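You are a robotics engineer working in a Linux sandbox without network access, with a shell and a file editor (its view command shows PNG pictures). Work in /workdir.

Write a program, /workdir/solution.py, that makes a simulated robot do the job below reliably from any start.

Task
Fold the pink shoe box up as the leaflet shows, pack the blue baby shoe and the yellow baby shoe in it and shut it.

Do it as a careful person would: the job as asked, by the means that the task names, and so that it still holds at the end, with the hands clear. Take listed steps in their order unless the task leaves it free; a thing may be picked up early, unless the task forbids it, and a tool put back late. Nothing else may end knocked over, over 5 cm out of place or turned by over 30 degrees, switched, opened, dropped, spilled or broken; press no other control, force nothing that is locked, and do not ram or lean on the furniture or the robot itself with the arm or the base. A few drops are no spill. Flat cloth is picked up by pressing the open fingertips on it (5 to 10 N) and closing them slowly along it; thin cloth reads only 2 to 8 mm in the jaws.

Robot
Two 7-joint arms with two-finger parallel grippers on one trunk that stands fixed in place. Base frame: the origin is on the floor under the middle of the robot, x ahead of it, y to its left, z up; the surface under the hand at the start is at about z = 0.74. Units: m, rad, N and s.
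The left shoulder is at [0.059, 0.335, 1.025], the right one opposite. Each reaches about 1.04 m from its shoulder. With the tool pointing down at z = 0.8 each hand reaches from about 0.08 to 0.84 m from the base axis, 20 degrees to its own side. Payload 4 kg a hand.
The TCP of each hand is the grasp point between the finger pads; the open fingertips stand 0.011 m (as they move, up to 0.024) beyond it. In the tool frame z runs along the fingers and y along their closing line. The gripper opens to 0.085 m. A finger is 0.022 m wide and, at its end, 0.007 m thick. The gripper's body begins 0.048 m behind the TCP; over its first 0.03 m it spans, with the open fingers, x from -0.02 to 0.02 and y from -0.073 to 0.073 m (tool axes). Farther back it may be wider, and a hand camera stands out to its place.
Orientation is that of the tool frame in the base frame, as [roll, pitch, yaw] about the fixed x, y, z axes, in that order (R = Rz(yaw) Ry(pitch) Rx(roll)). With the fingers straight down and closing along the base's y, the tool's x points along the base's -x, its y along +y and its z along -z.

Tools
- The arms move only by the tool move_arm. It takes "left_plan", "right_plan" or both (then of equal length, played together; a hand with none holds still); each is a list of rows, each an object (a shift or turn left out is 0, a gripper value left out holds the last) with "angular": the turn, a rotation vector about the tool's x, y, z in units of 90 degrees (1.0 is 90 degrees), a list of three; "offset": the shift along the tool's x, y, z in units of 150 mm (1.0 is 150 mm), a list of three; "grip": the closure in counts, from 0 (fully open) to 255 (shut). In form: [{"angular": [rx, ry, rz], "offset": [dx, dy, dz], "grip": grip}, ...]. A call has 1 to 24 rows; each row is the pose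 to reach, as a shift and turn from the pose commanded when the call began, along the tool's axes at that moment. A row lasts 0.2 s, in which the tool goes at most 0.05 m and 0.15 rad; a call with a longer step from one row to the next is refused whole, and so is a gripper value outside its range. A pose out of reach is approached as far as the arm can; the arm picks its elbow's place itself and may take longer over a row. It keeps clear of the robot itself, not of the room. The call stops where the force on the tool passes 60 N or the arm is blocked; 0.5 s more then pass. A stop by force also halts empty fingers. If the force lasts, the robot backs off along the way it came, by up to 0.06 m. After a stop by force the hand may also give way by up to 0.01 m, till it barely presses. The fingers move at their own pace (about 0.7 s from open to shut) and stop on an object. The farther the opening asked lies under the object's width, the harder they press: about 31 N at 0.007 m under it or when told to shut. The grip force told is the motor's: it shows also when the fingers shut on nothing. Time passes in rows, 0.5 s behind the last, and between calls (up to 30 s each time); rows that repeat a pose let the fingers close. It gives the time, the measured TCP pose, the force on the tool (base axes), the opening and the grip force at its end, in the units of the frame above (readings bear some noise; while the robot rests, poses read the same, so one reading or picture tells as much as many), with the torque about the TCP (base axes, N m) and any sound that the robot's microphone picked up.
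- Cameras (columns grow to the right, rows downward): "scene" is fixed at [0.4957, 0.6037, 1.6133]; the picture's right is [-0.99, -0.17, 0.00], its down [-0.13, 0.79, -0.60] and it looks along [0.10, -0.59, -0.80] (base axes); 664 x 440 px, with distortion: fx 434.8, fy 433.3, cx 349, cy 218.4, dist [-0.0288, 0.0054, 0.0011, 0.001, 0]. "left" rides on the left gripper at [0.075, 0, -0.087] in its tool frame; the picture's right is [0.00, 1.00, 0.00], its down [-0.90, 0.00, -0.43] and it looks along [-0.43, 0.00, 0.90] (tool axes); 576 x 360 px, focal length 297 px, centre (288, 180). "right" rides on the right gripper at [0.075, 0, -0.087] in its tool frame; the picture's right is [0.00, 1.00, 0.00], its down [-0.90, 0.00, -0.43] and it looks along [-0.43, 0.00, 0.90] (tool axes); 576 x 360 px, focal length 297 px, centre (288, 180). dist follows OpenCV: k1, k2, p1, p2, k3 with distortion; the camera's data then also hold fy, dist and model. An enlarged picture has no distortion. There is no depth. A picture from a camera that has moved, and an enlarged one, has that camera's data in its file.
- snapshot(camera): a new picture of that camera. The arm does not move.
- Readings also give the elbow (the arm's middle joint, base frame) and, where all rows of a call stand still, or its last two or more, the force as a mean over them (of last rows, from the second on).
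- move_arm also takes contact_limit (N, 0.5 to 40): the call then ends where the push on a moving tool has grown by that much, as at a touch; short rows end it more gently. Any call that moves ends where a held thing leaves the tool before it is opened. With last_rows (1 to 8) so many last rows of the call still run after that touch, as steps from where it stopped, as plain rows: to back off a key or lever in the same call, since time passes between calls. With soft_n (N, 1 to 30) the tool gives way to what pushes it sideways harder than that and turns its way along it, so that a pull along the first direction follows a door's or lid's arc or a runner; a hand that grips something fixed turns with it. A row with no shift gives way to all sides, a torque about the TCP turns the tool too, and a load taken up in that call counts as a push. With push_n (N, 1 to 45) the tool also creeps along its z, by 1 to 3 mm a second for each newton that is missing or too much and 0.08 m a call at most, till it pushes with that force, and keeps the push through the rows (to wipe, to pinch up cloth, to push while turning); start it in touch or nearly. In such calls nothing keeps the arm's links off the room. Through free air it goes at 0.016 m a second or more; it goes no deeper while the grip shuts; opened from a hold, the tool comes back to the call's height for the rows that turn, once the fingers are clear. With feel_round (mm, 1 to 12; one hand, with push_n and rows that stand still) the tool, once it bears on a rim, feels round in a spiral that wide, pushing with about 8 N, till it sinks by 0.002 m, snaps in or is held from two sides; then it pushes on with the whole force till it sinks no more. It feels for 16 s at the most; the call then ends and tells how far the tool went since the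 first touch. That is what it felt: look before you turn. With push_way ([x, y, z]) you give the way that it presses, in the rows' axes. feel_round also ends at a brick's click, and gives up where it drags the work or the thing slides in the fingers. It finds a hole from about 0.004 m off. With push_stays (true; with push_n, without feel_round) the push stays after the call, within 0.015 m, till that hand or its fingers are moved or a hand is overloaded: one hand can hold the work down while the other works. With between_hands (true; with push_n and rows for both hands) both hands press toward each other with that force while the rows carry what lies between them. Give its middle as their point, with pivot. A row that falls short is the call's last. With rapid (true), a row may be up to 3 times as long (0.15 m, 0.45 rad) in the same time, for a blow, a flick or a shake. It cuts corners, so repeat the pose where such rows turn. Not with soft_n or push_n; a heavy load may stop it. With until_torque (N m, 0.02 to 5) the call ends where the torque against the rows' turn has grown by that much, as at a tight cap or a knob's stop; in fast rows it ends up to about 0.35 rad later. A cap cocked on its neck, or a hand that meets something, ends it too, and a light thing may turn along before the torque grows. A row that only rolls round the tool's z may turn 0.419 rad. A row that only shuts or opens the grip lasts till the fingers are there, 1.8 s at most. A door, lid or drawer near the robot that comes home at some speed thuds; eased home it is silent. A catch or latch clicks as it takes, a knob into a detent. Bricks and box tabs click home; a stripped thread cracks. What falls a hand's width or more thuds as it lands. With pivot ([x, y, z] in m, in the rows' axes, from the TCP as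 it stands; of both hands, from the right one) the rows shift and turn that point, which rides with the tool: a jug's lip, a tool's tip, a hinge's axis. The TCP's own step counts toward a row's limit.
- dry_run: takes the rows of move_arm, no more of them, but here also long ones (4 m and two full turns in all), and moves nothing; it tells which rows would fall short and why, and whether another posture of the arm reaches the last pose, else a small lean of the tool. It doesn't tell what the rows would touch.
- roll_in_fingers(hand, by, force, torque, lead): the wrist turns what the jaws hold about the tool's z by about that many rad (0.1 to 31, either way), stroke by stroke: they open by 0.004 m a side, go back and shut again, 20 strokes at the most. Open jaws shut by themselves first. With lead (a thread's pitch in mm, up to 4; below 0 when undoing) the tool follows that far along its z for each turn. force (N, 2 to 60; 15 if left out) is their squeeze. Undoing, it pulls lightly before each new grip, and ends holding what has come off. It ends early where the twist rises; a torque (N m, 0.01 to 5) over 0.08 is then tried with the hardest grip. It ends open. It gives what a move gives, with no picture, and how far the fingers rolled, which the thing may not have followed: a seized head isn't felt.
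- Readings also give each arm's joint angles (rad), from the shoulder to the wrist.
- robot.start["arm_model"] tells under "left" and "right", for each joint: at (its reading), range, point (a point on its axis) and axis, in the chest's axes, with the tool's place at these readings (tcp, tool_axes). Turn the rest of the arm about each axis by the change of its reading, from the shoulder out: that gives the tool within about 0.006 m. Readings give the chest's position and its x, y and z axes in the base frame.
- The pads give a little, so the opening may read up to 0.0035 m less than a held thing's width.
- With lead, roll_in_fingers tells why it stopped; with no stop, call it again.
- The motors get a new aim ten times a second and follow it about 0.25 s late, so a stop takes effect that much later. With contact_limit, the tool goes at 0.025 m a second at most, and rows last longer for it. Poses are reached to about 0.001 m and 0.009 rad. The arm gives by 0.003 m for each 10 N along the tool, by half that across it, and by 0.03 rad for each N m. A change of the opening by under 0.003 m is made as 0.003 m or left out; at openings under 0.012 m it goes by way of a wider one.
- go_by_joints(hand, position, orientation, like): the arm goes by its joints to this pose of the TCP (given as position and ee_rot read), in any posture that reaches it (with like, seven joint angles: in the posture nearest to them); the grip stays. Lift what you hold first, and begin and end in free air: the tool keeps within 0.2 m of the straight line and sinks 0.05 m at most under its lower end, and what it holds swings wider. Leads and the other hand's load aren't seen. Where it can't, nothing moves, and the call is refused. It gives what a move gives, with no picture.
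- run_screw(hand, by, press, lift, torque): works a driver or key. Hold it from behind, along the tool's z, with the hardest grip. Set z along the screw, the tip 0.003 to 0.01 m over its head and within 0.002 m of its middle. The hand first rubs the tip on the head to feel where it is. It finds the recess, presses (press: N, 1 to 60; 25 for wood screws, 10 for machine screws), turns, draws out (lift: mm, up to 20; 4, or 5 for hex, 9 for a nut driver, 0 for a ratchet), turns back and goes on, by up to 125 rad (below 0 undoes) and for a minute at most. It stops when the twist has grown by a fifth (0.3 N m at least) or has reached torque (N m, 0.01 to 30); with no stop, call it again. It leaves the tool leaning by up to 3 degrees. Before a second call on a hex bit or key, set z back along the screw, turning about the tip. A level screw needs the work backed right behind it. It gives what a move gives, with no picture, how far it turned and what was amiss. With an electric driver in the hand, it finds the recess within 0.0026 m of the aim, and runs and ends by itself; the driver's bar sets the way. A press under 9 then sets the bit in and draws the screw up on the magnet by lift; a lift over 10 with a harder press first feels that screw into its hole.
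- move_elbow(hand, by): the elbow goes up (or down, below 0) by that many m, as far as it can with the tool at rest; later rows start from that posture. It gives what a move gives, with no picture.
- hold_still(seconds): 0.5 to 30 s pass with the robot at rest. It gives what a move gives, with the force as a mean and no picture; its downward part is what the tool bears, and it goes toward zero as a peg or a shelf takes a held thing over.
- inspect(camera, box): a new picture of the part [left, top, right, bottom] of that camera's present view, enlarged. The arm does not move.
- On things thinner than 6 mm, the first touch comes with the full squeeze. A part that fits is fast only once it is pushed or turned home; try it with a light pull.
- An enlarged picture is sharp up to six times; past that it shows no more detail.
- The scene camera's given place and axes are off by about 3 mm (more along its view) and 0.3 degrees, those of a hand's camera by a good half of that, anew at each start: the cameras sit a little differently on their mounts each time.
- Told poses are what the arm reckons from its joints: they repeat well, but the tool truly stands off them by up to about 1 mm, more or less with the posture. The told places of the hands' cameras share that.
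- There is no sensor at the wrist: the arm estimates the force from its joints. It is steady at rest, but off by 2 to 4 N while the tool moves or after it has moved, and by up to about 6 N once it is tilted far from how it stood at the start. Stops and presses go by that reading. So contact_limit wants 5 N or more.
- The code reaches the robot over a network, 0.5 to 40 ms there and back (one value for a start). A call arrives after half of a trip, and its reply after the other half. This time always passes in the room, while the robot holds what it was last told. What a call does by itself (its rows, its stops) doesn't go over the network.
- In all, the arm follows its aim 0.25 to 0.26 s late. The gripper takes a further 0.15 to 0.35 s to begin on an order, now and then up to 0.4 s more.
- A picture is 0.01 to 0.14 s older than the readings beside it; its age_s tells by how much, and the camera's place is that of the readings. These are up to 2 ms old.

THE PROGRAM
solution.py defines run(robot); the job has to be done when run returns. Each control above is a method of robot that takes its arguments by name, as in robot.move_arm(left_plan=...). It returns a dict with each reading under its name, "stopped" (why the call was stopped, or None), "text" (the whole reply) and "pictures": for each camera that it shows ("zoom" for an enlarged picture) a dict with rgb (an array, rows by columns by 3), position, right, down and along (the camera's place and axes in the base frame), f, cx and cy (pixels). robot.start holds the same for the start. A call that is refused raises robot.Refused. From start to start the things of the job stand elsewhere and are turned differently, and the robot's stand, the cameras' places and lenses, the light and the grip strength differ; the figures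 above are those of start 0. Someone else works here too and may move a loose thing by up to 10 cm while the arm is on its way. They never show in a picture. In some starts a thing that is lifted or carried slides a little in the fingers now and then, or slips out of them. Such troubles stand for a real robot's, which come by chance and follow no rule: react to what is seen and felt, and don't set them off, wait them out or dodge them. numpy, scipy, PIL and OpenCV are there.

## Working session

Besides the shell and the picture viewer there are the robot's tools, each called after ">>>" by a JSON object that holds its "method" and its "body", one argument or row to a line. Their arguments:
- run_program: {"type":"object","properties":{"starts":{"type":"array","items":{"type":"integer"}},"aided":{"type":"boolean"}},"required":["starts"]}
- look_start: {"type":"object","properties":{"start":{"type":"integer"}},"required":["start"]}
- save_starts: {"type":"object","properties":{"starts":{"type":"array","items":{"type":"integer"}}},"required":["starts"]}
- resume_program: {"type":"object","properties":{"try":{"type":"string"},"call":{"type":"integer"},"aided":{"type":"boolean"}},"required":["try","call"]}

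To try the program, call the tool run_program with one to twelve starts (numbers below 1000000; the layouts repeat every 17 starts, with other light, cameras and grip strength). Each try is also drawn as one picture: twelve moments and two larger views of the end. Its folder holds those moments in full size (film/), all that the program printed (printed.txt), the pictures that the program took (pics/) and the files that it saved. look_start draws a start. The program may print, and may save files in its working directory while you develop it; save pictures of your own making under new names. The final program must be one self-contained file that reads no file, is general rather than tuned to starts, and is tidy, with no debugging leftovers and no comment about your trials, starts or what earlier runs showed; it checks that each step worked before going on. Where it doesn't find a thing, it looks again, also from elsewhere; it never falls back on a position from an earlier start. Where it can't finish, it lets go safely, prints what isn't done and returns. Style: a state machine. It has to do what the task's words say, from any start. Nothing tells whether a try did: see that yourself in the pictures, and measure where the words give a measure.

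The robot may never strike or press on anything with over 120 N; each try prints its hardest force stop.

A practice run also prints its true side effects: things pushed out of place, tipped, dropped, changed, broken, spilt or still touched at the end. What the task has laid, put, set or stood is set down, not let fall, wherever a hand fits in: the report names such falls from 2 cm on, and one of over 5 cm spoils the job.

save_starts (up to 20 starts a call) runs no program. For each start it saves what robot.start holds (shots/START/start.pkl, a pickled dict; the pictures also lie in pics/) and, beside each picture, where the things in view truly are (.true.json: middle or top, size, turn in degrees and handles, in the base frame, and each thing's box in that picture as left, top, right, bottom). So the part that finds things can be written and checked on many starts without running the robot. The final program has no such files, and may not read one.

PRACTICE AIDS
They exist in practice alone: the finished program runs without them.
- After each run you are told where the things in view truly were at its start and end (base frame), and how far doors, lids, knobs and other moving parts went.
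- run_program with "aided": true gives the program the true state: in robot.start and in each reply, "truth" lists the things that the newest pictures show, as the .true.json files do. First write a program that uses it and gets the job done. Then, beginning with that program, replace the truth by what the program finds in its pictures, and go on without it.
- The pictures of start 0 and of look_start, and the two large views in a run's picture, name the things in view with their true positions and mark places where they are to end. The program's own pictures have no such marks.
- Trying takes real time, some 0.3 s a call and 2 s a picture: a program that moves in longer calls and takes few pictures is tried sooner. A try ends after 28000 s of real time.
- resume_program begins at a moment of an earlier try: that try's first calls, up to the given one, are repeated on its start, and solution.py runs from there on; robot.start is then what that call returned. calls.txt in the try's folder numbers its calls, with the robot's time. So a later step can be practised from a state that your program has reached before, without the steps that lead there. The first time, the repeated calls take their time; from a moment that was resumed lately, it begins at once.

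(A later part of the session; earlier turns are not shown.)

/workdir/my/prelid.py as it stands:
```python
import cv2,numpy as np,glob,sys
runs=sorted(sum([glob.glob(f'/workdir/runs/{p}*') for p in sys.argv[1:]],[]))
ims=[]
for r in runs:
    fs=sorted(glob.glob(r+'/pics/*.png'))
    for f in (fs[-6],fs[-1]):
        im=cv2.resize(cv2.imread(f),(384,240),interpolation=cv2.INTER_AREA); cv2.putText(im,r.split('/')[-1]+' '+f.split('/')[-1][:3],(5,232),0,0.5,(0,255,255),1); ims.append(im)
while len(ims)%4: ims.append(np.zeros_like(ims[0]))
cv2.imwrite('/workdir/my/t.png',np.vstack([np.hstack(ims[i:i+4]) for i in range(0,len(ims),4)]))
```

>>> {"method": "run_program", "body": {
  "starts": [106,107,108,109,110]
}}

```text
start 106: the program ran to its end; ended at 518 s after 284 calls; force stops 0; side effects: none; picture: runs/076_start106/film.png
truly, at the start (base frame, m): pink shoe box middle [0.392, 0.0, 0.741], turned -102.0 degrees; blue baby shoe middle [0.35, 0.251, 0.755], turned -110.0 degrees; pink shoe box inside top [0.394, -0.001, 0.743], turned -102.0 degrees; yellow baby shoe middle [0.431, -0.234, 0.755], turned 122.0 degrees; pink shoe box right back ear middle [0.464, -0.142, 0.741], turned to 0.0 degrees (shut 90.0, open 0.0); pink shoe box right lid wing middle [0.564, -0.152, 0.741], turned to 0.0 degrees (shut 90.0, open 0.0); pink shoe box left side middle [0.418, 0.12, 0.741], turned to 0.0 degrees (shut 90.0, open 0.0); pink shoe box right side middle [0.366, -0.121, 0.741], turned to 0.0 degrees (shut 90.0, open 0.0); pink shoe box left front ear middle [0.32, 0.141, 0.741], turned to -0.0 degrees (shut 90.0, open 0.0); pink shoe box left back ear middle [0.516, 0.099, 0.741], turned to 0.0 degrees (shut 90.0, open 0.0); pink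 shoe box back wall middle [0.491, -0.021, 0.741], turned to -0.0 degrees (shut 90.0, open 0.0); pink shoe box lid middle [0.584, -0.042, 0.741], turned to 0.0 degrees (shut 90.0, open 0.0); pink shoe box lid flap middle [0.673, -0.061, 0.741], turned to 0.0 degrees (shut 90.0, open 0.0); pink shoe box front wall middle [0.294, 0.021, 0.741], turned to -0.0 degrees (shut 90.0, open 0.0); pink shoe box right front ear middle [0.269, -0.099, 0.741], turned to -0.0 degrees (shut 90.0, open 0.0); pink shoe box left lid wing middle [0.611, 0.067, 0.741], turned to 0.0 degrees (shut 90.0, open 0.0)
truly, at the end (base frame, m): pink shoe box middle [0.394, 0.018, 0.741], turned -90.0 degrees; pink shoe box inside top [0.395, 0.018, 0.743], turned -90.0 degrees; pink shoe box right lid wing middle [0.399, -0.072, 0.771], turned to 95.4 degrees (shut 90.0, open 0.0); pink shoe box left lid wing middle [0.398, 0.109, 0.771], turned to 94.5 degrees (shut 90.0, open 0.0); pink shoe box right side middle [0.394, -0.078, 0.768], turned to 90.0 degrees (shut 90.0, open 0.0); pink shoe box left side middle [0.393, 0.115, 0.768], turned to 90.0 degrees (shut 90.0, open 0.0); pink shoe box lid middle [0.401, 0.018, 0.791], turned to 94.9 degrees (shut 90.0, open 0.0); pink shoe box wall top middle [0.323, 0.018, 0.794], turned to 92.3 degrees (shut 90.0, open 0.0); pink shoe box back wall middle [0.469, 0.019, 0.768], turned to 87.8 degrees (shut 90.0, open 0.0); pink shoe box inner wall middle [0.327, 0.018, 0.768], turned to 86.9 degrees (shut 90.0, open 0.0); pink shoe box lid flap middle [0.331, 0.018, 0.766], turned to 84.8 degrees (shut 90.0, open 0.0); pink shoe box front wall middle [0.319, 0.018, 0.768], turned to 89.5 degrees (shut 90.0, open 0.0)
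truly, parts that move: pink shoe box right back ear turns from 90 (shut) to 0 (open) degrees: 0 at the start, -35.4 to 147.3 on the way, 89.5 at the end; pink shoe box right lid wing turns from 90 (shut) to 0 (open) degrees: 0 at the start, 0 to 163.8 on the way, 95.4 at the end; pink shoe box left side turns from 90 (shut) to 0 (open) degrees: 0 at the start, 0 to 146.6 on the way, 90 at the end; pink shoe box right side turns from 90 (shut) to 0 (open) degrees: 0 at the start, 0 to 148.7 on the way, 90 at the end; pink shoe box left front ear turns from 90 (shut) to 0 (open) degrees: -0 at the start, -27.9 to 147.1 on the way, 89.6 at the end; pink shoe box left back ear turns from 90 (shut) to 0 (open) degrees: 0 at the start, -27.9 to 147.7 on the way, 89.5 at the end; pink shoe box back wall turns from 90 (shut) to 0 (open) degrees: -0 at the start, -0 to 90.5 on the way, 87.8 at the end; pink shoe box lid turns from 90 (shut) to 0 (open) degrees: 0 at the start, -1.4 to 95 on the way, 94.9 at the end
back: stopped in row 21 (right hand): the held thing left the tool; the commanded pose is now the measured one
The box is folded, packed and shut.

start 107: the program ran to its end; ended at 476 s after 257 calls; force stops 0; side effects: none; picture: runs/076_start107/film.png
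truly, at the start (base frame, m): pink shoe box middle [0.457, 0.133, 0.741], turned -97.0 degrees; blue baby shoe middle [0.501, 0.353, 0.755], turned -149.0 degrees; pink shoe box inside top [0.459, 0.133, 0.743], turned -97.0 degrees; yellow baby shoe middle [0.499, -0.262, 0.755], turned -58.0 degrees; pink shoe box right side middle [0.441, 0.011, 0.741], turned to -0.0 degrees (shut 90.0, open 0.0); pink shoe box right back ear middle [0.54, -0.001, 0.741], turned to 0.0 degrees (shut 90.0, open 0.0); pink shoe box right front ear middle [0.342, 0.024, 0.741], turned to -0.0 degrees (shut 90.0, open 0.0); pink shoe box right lid wing middle [0.641, -0.003, 0.741], turned to 0.0 degrees (shut 90.0, open 0.0); pink shoe box left side middle [0.473, 0.256, 0.741], turned to -0.0 degrees (shut 90.0, open 0.0); pink shoe box left front ear middle [0.373, 0.268, 0.741], turned to -0.0 degrees (shut 90.0, open 0.0); pink shoe box back wall middle [0.557, 0.121, 0.741], turned to -0.0 degrees (shut 90.0, open 0.0); pink shoe box left back ear middle [0.572, 0.243, 0.741], turned to 0.0 degrees (shut 90.0, open 0.0); pink shoe box front wall middle [0.357, 0.146, 0.741], turned to -0.0 degrees (shut 90.0, open 0.0); pink shoe box wall top middle [0.327, 0.15, 0.741], turned to -0.0 degrees (shut 90.0, open 0.0); pink shoe box lid middle [0.652, 0.108, 0.741], turned to 0.0 degrees (shut 90.0, open 0.0); pink shoe box inner wall middle [0.298, 0.154, 0.741], turned to -0.0 degrees (shut 90.0, open 0.0)
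truly, at the end (base frame, m): pink shoe box middle [0.391, 0.001, 0.741], turned -88.0 degrees; pink shoe box inside top [0.393, 0.001, 0.743], turned -88.0 degrees; pink shoe box left lid wing middle [0.393, 0.092, 0.771], turned to 94.6 degrees (shut 90.0, open 0.0); pink shoe box right lid wing middle [0.399, -0.089, 0.771], turned to 94.1 degrees (shut 90.0, open 0.0); pink shoe box right side middle [0.394, -0.095, 0.768], turned to 89.7 degrees (shut 90.0, open 0.0); pink shoe box left side middle [0.388, 0.098, 0.768], turned to 89.9 degrees (shut 90.0, open 0.0); pink shoe box lid middle [0.398, 0.001, 0.791], turned to 94.9 degrees (shut 90.0, open 0.0); pink shoe box wall top middle [0.32, -0.001, 0.794], turned to 93.5 degrees (shut 90.0, open 0.0); pink shoe box back wall middle [0.466, 0.004, 0.768], turned to 87.8 degrees (shut 90.0, open 0.0); pink shoe box inner wall middle [0.324, -0.001, 0.768], turned to 85.7 degrees (shut 90.0, open 0.0); pink shoe box lid flap middle [0.328, -0.001, 0.766], turned to 84.8 degrees (shut 90.0, open 0.0); pink shoe box front wall middle [0.317, -0.002, 0.768], turned to 89.5 degrees (shut 90.0, open 0.0)
truly, parts that move: pink shoe box right side turns from 90 (shut) to 0 (open) degrees: -0 at the start, -0 to 146.9 on the way, 89.7 at the end; pink shoe box right back ear turns from 90 (shut) to 0 (open) degrees: 0 at the start, -27.9 to 147.8 on the way, 89.5 at the end; pink shoe box right front ear turns from 90 (shut) to 0 (open) degrees: -0 at the start, -27.9 to 146.8 on the way, 89.6 at the end; pink shoe box right lid wing turns from 90 (shut) to 0 (open) degrees: 0 at the start, 0 to 161.2 on the way, 94.1 at the end; pink shoe box left side turns from 90 (shut) to 0 (open) degrees: -0 at the start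, -0 to 147.9 on the way, 89.9 at the end; pink shoe box left front ear turns from 90 (shut) to 0 (open) degrees: -0 at the start, -32 to 144.9 on the way, 89.6 at the end; pink shoe box back wall turns from 90 (shut) to 0 (open) degrees: -0 at the start, -0.1 to 90.5 on the way, 87.8 at the end; pink shoe box left back ear turns from 90 (shut) to 0 (open) degrees: 0 at the start, -31.9 to 146.2 on the way, 89.5 at the end
clear: the shoe is not in the jaws
The box is folded, packed and shut.

start 108: the program ran to its end; ended at 461 s after 246 calls; force stops 0; side effects: none; picture: runs/076_start108/film.png
truly, at the start (base frame, m): pink shoe box middle [0.378, -0.061, 0.741], turned -107.0 degrees; blue baby shoe middle [0.371, 0.266, 0.755], turned -139.0 degrees; pink shoe box inside top [0.38, -0.062, 0.743], turned -107.0 degrees; yellow baby shoe middle [0.407, -0.352, 0.755], turned -42.0 degrees; pink shoe box left back ear middle [0.509, 0.028, 0.741], turned to 0.0 degrees (shut 90.0, open 0.0); pink shoe box right lid wing middle [0.537, -0.226, 0.741], turned to 0.0 degrees (shut 90.0, open 0.0); pink shoe box left lid wing middle [0.601, -0.011, 0.741], turned to 0.0 degrees (shut 90.0, open 0.0); pink shoe box left side middle [0.413, 0.057, 0.741], turned to 0.0 degrees (shut 90.0, open 0.0); pink shoe box right back ear middle [0.439, -0.208, 0.741], turned to 0.0 degrees (shut 90.0, open 0.0); pink shoe box back wall middle [0.475, -0.09, 0.741], turned to -0.0 degrees (shut 90.0, open 0.0); pink shoe box lid middle [0.566, -0.117, 0.741], turned to -0.0 degrees (shut 90.0, open 0.0); pink shoe box left front ear middle [0.317, 0.085, 0.741], turned to -0.0 degrees (shut 90.0, open 0.0); pink shoe box lid flap middle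 [0.653, -0.143, 0.741], turned to 0.0 degrees (shut 90.0, open 0.0); pink shoe box right side middle [0.343, -0.179, 0.741], turned to 0.0 degrees (shut 90.0, open 0.0); pink shoe box front wall middle [0.282, -0.033, 0.741], turned to -0.0 degrees (shut 90.0, open 0.0); pink shoe box wall top middle [0.253, -0.024, 0.741], turned to -0.0 degrees (shut 90.0, open 0.0)
truly, at the end (base frame, m): pink shoe box middle [0.387, 0.0, 0.741], turned -89.0 degrees; pink shoe box inside top [0.389, 0.0, 0.743], turned -89.0 degrees; pink shoe box right lid wing middle [0.393, -0.091, 0.771], turned to 94.4 degrees (shut 90.0, open 0.0); pink shoe box left lid wing middle [0.39, 0.09, 0.771], turned to 93.7 degrees (shut 90.0, open 0.0); pink shoe box right side middle [0.389, -0.097, 0.768], turned to 90.3 degrees (shut 90.0, open 0.0); pink shoe box left side middle [0.385, 0.096, 0.768], turned to 89.7 degrees (shut 90.0, open 0.0); pink shoe box lid middle [0.394, 0.0, 0.791], turned to 94.8 degrees (shut 90.0, open 0.0); pink shoe box wall top middle [0.316, -0.002, 0.794], turned to 91.4 degrees (shut 90.0, open 0.0); pink shoe box back wall middle [0.462, 0.001, 0.768], turned to 87.8 degrees (shut 90.0, open 0.0); pink shoe box inner wall middle [0.32, -0.002, 0.768], turned to 87.9 degrees (shut 90.0, open 0.0); pink shoe box lid flap middle [0.324, -0.002, 0.766], turned to 84.9 degrees (shut 90.0, open 0.0); pink shoe box front wall middle [0.313, -0.002, 0.768], turned to 89.5 degrees (shut 90.0, open 0.0)
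truly, parts that move: pink shoe box left back ear turns from 90 (shut) to 0 (open) degrees: 0 at the start, -27.9 to 148 on the way, 89.5 at the end; pink shoe box right lid wing turns from 90 (shut) to 0 (open) degrees: 0 at the start, 0 to 162.1 on the way, 94.4 at the end; pink shoe box left lid wing turns from 90 (shut) to 0 (open) degrees: 0 at the start, 0 to 161.2 on the way, 93.7 at the end; pink shoe box left side turns from 90 (shut) to 0 (open) degrees: 0 at the start, 0 to 146.8 on the way, 89.7 at the end; pink shoe box right back ear turns from 90 (shut) to 0 (open) degrees: 0 at the start, -32.3 to 145.8 on the way, 89.5 at the end; pink shoe box back wall turns from 90 (shut) to 0 (open) degrees: -0 at the start, -0.1 to 90.5 on the way, 87.8 at the end; pink shoe box lid turns from 90 (shut) to 0 (open) degrees: -0 at the start, -0.2 to 94.8 on the way, 94.8 at the end; pink shoe box left front ear turns from 90 (shut) to 0 (open) degrees: -0 at the start, -27.9 to 146 on the way, 89.6 at the end
The box is folded, packed and shut.

start 109: the program ran to its end; ended at 476 s after 258 calls; force stops 0; side effects: none; picture: runs/076_start109/film.png
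truly, at the start (base frame, m): pink shoe box middle [0.392, 0.076, 0.741], turned -107.0 degrees; blue baby shoe middle [0.411, 0.32, 0.755], turned -156.0 degrees; pink shoe box inside top [0.394, 0.076, 0.743], turned -107.0 degrees; yellow baby shoe middle [0.484, -0.183, 0.755], turned -146.0 degrees; pink shoe box right side middle [0.357, -0.042, 0.741], turned to 0.0 degrees (shut 90.0, open 0.0); pink shoe box right back ear middle [0.452, -0.07, 0.741], turned to 0.0 degrees (shut 90.0, open 0.0); pink shoe box left side middle [0.427, 0.194, 0.741], turned to 0.0 degrees (shut 90.0, open 0.0); pink shoe box right front ear middle [0.261, -0.013, 0.741], turned to -0.0 degrees (shut 90.0, open 0.0); pink shoe box left front ear middle [0.331, 0.223, 0.741], turned to -0.0 degrees (shut 90.0, open 0.0); pink shoe box back wall middle [0.488, 0.047, 0.741], turned to -0.0 degrees (shut 90.0, open 0.0); pink shoe box left back ear middle [0.523, 0.165, 0.741], turned to 0.0 degrees (shut 90.0, open 0.0); pink shoe box front wall middle [0.295, 0.105, 0.741], turned to -0.0 degrees (shut 90.0, open 0.0); pink shoe box right lid wing middle [0.551, -0.088, 0.741], turned to 0.0 degrees (shut 90.0, open 0.0); pink shoe box wall top middle [0.267, 0.114, 0.741], turned to -0.0 degrees (shut 90.0, open 0.0); pink shoe box lid middle [0.58, 0.02, 0.741], turned to 0.0 degrees (shut 90.0, open 0.0); pink shoe box inner wall middle [0.239, 0.122, 0.741], turned to -0.0 degrees (shut 90.0, open 0.0)
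truly, at the end (base frame, m): pink shoe box middle [0.389, 0.03, 0.741], turned -88.0 degrees; pink shoe box inside top [0.39, 0.03, 0.743], turned -88.0 degrees; pink shoe box right lid wing middle [0.397, -0.061, 0.771], turned to 94.3 degrees (shut 90.0, open 0.0); pink shoe box left lid wing middle [0.39, 0.12, 0.771], turned to 94.1 degrees (shut 90.0, open 0.0); pink shoe box right side middle [0.392, -0.067, 0.768], turned to 90.0 degrees (shut 90.0, open 0.0); pink shoe box left side middle [0.385, 0.126, 0.768], turned to 89.7 degrees (shut 90.0, open 0.0); pink shoe box lid middle [0.396, 0.03, 0.791], turned to 94.9 degrees (shut 90.0, open 0.0); pink shoe box wall top middle [0.318, 0.027, 0.794], turned to 92.8 degrees (shut 90.0, open 0.0); pink shoe box back wall middle [0.464, 0.033, 0.768], turned to 87.8 degrees (shut 90.0, open 0.0); pink shoe box inner wall middle [0.321, 0.027, 0.768], turned to 86.5 degrees (shut 90.0, open 0.0); pink shoe box lid flap middle [0.326, 0.027, 0.766], turned to 84.8 degrees (shut 90.0, open 0.0); pink shoe box front wall middle [0.314, 0.027, 0.768], turned to 89.5 degrees (shut 90.0, open 0.0)
truly, parts that move: pink shoe box right side turns from 90 (shut) to 0 (open) degrees: 0 at the start, 0 to 147.2 on the way, 90 at the end; pink shoe box right back ear turns from 90 (shut) to 0 (open) degrees: 0 at the start, -29.1 to 146.1 on the way, 89.5 at the end; pink shoe box left side turns from 90 (shut) to 0 (open) degrees: 0 at the start, 0 to 147.3 on the way, 89.7 at the end; pink shoe box right front ear turns from 90 (shut) to 0 (open) degrees: -0 at the start, -29.2 to 145 on the way, 89.6 at the end; pink shoe box left front ear turns from 90 (shut) to 0 (open) degrees: -0 at the start, -29.4 to 147.3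 on the way, 89.6 at the end; pink shoe box back wall turns from 90 (shut) to 0 (open) degrees: -0 at the start, -0.1 to 90.5 on the way, 87.8 at the end; pink shoe box left back ear turns from 90 (shut) to 0 (open) degrees: 0 at the start, -29.3 to 146.9 on the way, 89.5 at the end; pink shoe box front wall turns from 90 (shut) to 0 (open) degrees: -0 at the start, -0 to 90.5 on the way, 89.5 at the end
The box is folded, packed and shut.

start 110: the program ran to its end; ended at 477 s after 256 calls; force stops 0; side effects: none; picture: runs/076_start110/film.png
truly, at the start (base frame, m): pink shoe box middle [0.397, -0.031, 0.741], turned -109.0 degrees; blue baby shoe middle [0.396, 0.256, 0.755], turned 73.0 degrees; pink shoe box inside top [0.399, -0.031, 0.743], turned -109.0 degrees; yellow baby shoe middle [0.401, -0.305, 0.755], turned 74.0 degrees; pink shoe box right lid wing middle [0.548, -0.203, 0.741], turned to 0.0 degrees (shut 90.0, open 0.0); pink shoe box right back ear middle [0.45, -0.18, 0.741], turned to 0.0 degrees (shut 90.0, open 0.0); pink shoe box right side middle [0.356, -0.147, 0.741], turned to 0.0 degrees (shut 90.0, open 0.0); pink shoe box lid middle [0.582, -0.096, 0.741], turned to 0.0 degrees (shut 90.0, open 0.0); pink shoe box left side middle [0.438, 0.086, 0.741], turned to 0.0 degrees (shut 90.0, open 0.0); pink shoe box left back ear middle [0.532, 0.052, 0.741], turned to 0.0 degrees (shut 90.0, open 0.0); pink shoe box back wall middle [0.492, -0.064, 0.741], turned to -0.0 degrees (shut 90.0, open 0.0); pink shoe box lid flap middle [0.668, -0.126, 0.741], turned to 0.0 degrees (shut 90.0, open 0.0); pink shoe box left front ear middle [0.344, 0.119, 0.741], turned to -0.0 degrees (shut 90.0, open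 0.0); pink shoe box left lid wing middle [0.623, 0.009, 0.741], turned to 0.0 degrees (shut 90.0, open 0.0); pink shoe box front wall middle [0.302, 0.003, 0.741], turned to -0.0 degrees (shut 90.0, open 0.0); pink shoe box wall top middle [0.274, 0.013, 0.741], turned to -0.0 degrees (shut 90.0, open 0.0)
truly, at the end (base frame, m): pink shoe box inside top [0.395, -0.013, 0.743], turned -93.0 degrees; pink shoe box left lid wing middle [0.402, 0.077, 0.771], turned to 94.3 degrees (shut 90.0, open 0.0); pink shoe box right lid wing middle [0.394, -0.104, 0.771], turned to 93.4 degrees (shut 90.0, open 0.0); pink shoe box left side middle [0.398, 0.083, 0.768], turned to 90.1 degrees (shut 90.0, open 0.0); pink shoe box right side middle [0.389, -0.11, 0.768], turned to 89.7 degrees (shut 90.0, open 0.0); pink shoe box lid middle [0.401, -0.013, 0.791], turned to 94.9 degrees (shut 90.0, open 0.0); pink shoe box wall top middle [0.323, -0.01, 0.794], turned to 93.4 degrees (shut 90.0, open 0.0); pink shoe box back wall middle [0.469, -0.016, 0.768], turned to 87.8 degrees (shut 90.0, open 0.0); pink shoe box inner wall middle [0.326, -0.01, 0.768], turned to 85.8 degrees (shut 90.0, open 0.0); pink shoe box lid flap middle [0.331, -0.01, 0.766], turned to 84.8 degrees (shut 90.0, open 0.0); pink shoe box front wall middle [0.319, -0.01, 0.768], turned to 89.5 degrees (shut 90.0, open 0.0)
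truly, parts that move: pink shoe box right lid wing turns from 90 (shut) to 0 (open) degrees: 0 at the start, 0 to 160 on the way, 93.4 at the end; pink shoe box right back ear turns from 90 (shut) to 0 (open) degrees: 0 at the start, -32.2 to 147.8 on the way, 89.5 at the end; pink shoe box right side turns from 90 (shut) to 0 (open) degrees: 0 at the start, 0 to 147.9 on the way, 89.7 at the end; pink shoe box lid turns from 90 (shut) to 0 (open) degrees: 0 at the start, -0.3 to 95 on the way, 94.9 at the end; pink shoe box left side turns from 90 (shut) to 0 (open) degrees: 0 at the start, 0 to 147.1 on the way, 90.1 at the end; pink shoe box left back ear turns from 90 (shut) to 0 (open) degrees: 0 at the start, -28.5 to 147.7 on the way, 89.5 at the end; pink shoe box back wall turns from 90 (shut) to 0 (open) degrees: -0 at the start, -0.9 to 90.5 on the way, 87.8 at the end; pink shoe box lid flap turns from 90 (shut) to 0 (open) degrees: 0 at the start, 0 to 111.9 on the way, 84.8 at the end
blue shoe: the shoe is not in the jaws
The box is folded, packed and shut.
```

```bash
cd /workdir; python3 my/prelid.py 076; cat my/mont.py; for s in 107 110; do echo == $s; ls runs/076_start$s/pics/*.png | xargs -n1 basename | tr '\n' ' '; echo; done | cut -c1-1200
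```

```text
import cv2,numpy as np,glob,sys
ims=[]
for a in sys.argv[1:]:
    r,_,ns=a.partition(':')
    for n in ns.split(','):
        f=glob.glob(f'/workdir/runs/{r}/pics/{int(n):03d}_*.png')[0]
        im=cv2.resize(cv2.imread(f),(384,240),interpolation=cv2.INTER_AREA); cv2.putText(im,r+' '+f.split('/')[-1][:-4],(5,232),0,0.5,(0,255,255),1); ims.append(im)
while len(ims)%4: ims.append(np.zeros_like(ims[0]))
cv2.imwrite('/workdir/my/t.png',np.vstack([np.hstack(ims[i:i+4]) for i in range(0,len(ims),4)]))
== 107
000_left.png 000_right.png 000_scene.png 003_left.png 004_right.png 005_scene.png 009_left.png 018_left.png 019_right.png 023_left.png 024_right.png 034_left.png 035_right.png 038_left.png 039_right.png 041_left.png 042_right.png 046_left.png 047_right.png 062_left.png 063_right.png 067_left.png 068_right.png 084_left.png 085_right.png 087_left.png 088_right.png 107_left.png 108_right.png 110_left.png 111_right.png 130_left.png 131_right.png 135_left.png 136_right.png 167_left.png 168_right.png 171_left.png 172_right.png 184_left.png 185_right.png 189_left.png 190_right.png 202_left.png 203_right.png 206_left.png 207_right.png 219_left.png 220_right.png 222_left.png 223_right.png 233_left.png 234_right.png 236_left.png 237_right.png 246_left.png 247_right.png 250_left.png 261_left.png 262_right.png 265_right.png 275_left.png 276_right.png 278_left.png 279_right.png 298_left.png 299_right.png 
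== 110
000_left.png 000_right.png 000_scene.png 002_left.png 003_right.png 004_scene.png 008_left.png 009_right.png 020_left.png 021_right.png 023_left.png 024_right.png 026_left.png 027_right.png 031_left.png 032_right.png 048_left.png 049_right.png 053_left.png 054_right.png 070_left.png 071_right.png 074_left.png 075_right.png 094_left.png 095_right.png 098_left.png 099_right.png 117_left.png 119_right.png 122_left.png 123_right.png 157_left.png 158_right.png 160_left.png 161_right.png 174_left.png 175_right.png 178_left.png 179_right.png 191_left.png 192_right.png 195_left.png 196_right.png 208_left.png 209_right.png 211_left.png 212_right.png 222_left.png 223_right.png 225_left.png 226_right.png 235_left.png 236_right.png 239_left.png 247_left.png 248_right.png 252_left.png 261_left.png 262_right.png 265_right.png 275_left.png 276_right.png 278_left.png 279_right.png 299_left.png 300_right.png 
```

View /workdir/my/t.png

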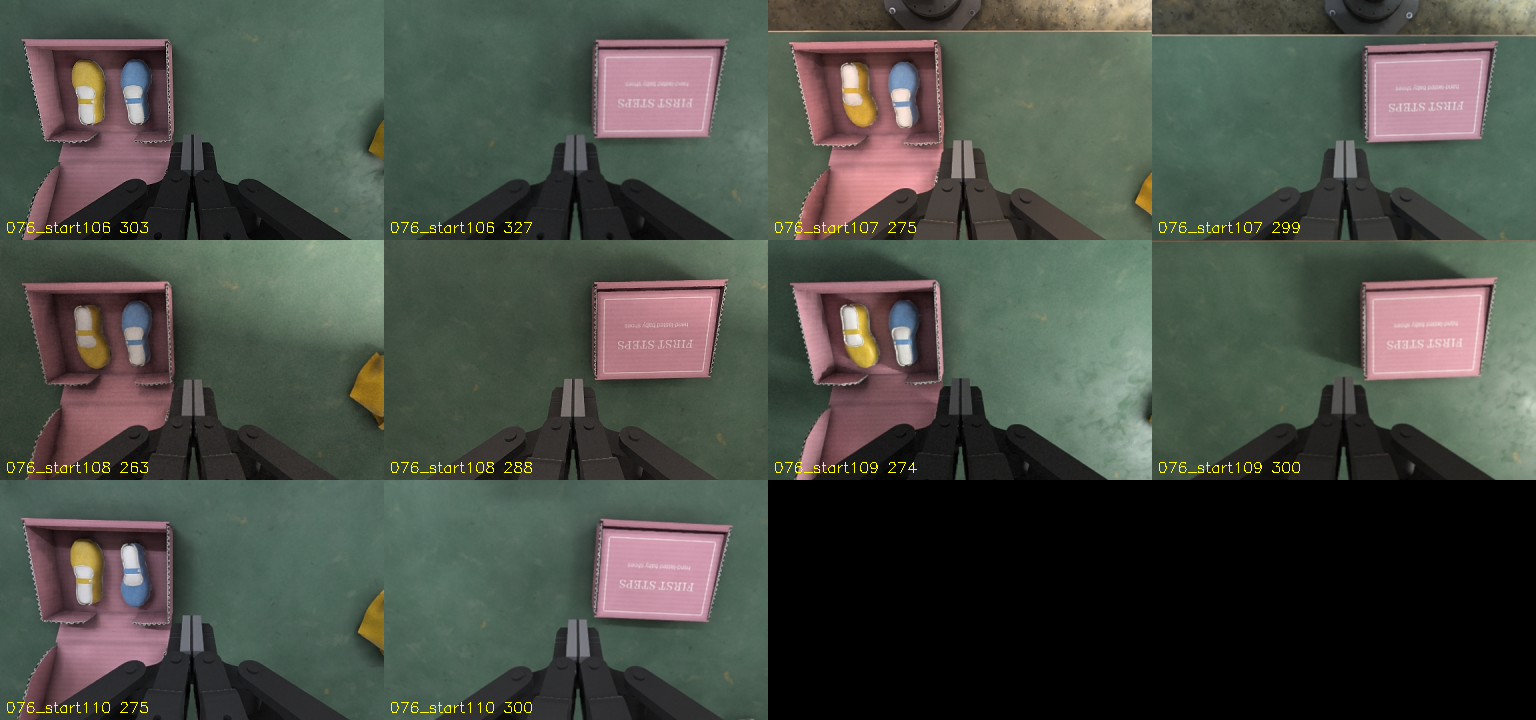

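```bash
cd /workdir; for r in 076_start106 075_start99; do ls runs/$r/pics/*.png | xargs -n1 basename | tail -40 | tr '\n' ' ' | sed 's/.png//g; s/_left/L/g; s/_right/R/g'; echo; done; python3 my/mont.py 076_start107:3,9,18,23 076_start110:235,239,247,252
```

```text
143L 144R 147L 148R 187L 188R 190L 191R 201L 202R 204L 205R 217L 218R 221L 222R 233L 234R 238L 239R 250L 251R 253L 254R 264L 265R 267L 268R 275L 276R 279L 289L 290R 293R 303L 304R 306L 307R 326L 327R 
098R 116L 117R 121L 122R 154L 155R 157L 158R 171L 172R 175L 176R 188L 189R 192L 193R 205L 206R 208L 209R 220L 221R 223L 224R 231L 232R 236L 245L 246R 249R 259L 260R 263R 273L 274R 276L 277R 297L 298R 
```

View /workdir/my/t.png

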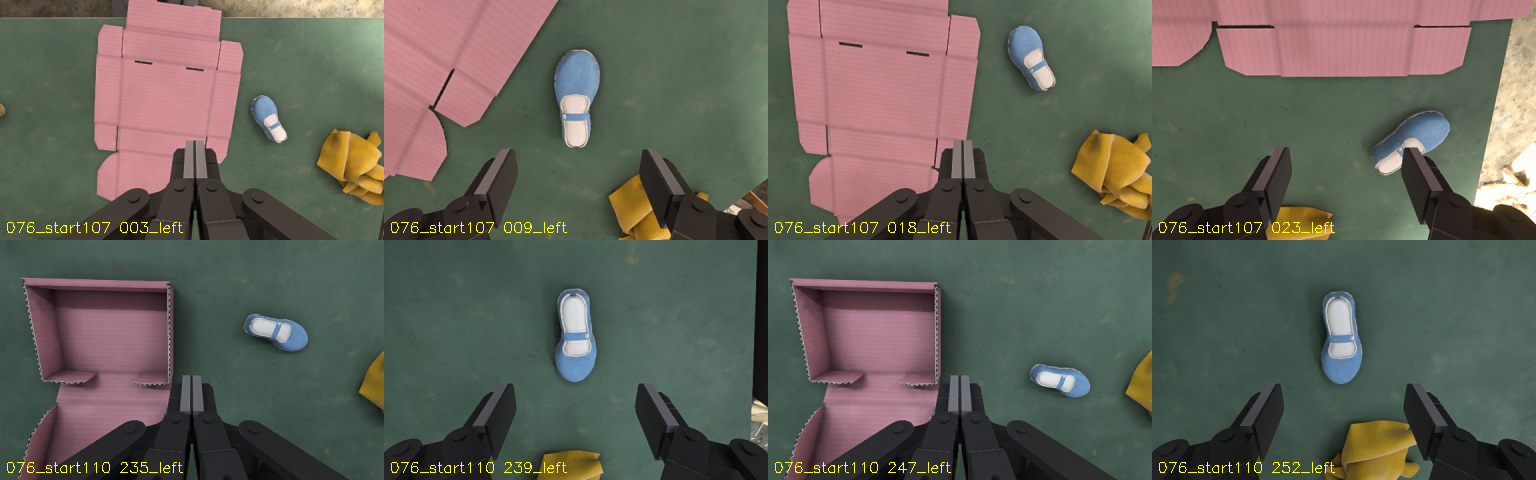

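```bash
cd /workdir; md5sum solution.py solution_075.py
```

```text
94d39d5e0142cdadbb9f1505d2c9e35e  solution.py
94d39d5e0142cdadbb9f1505d2c9e35e  solution_075.py
```

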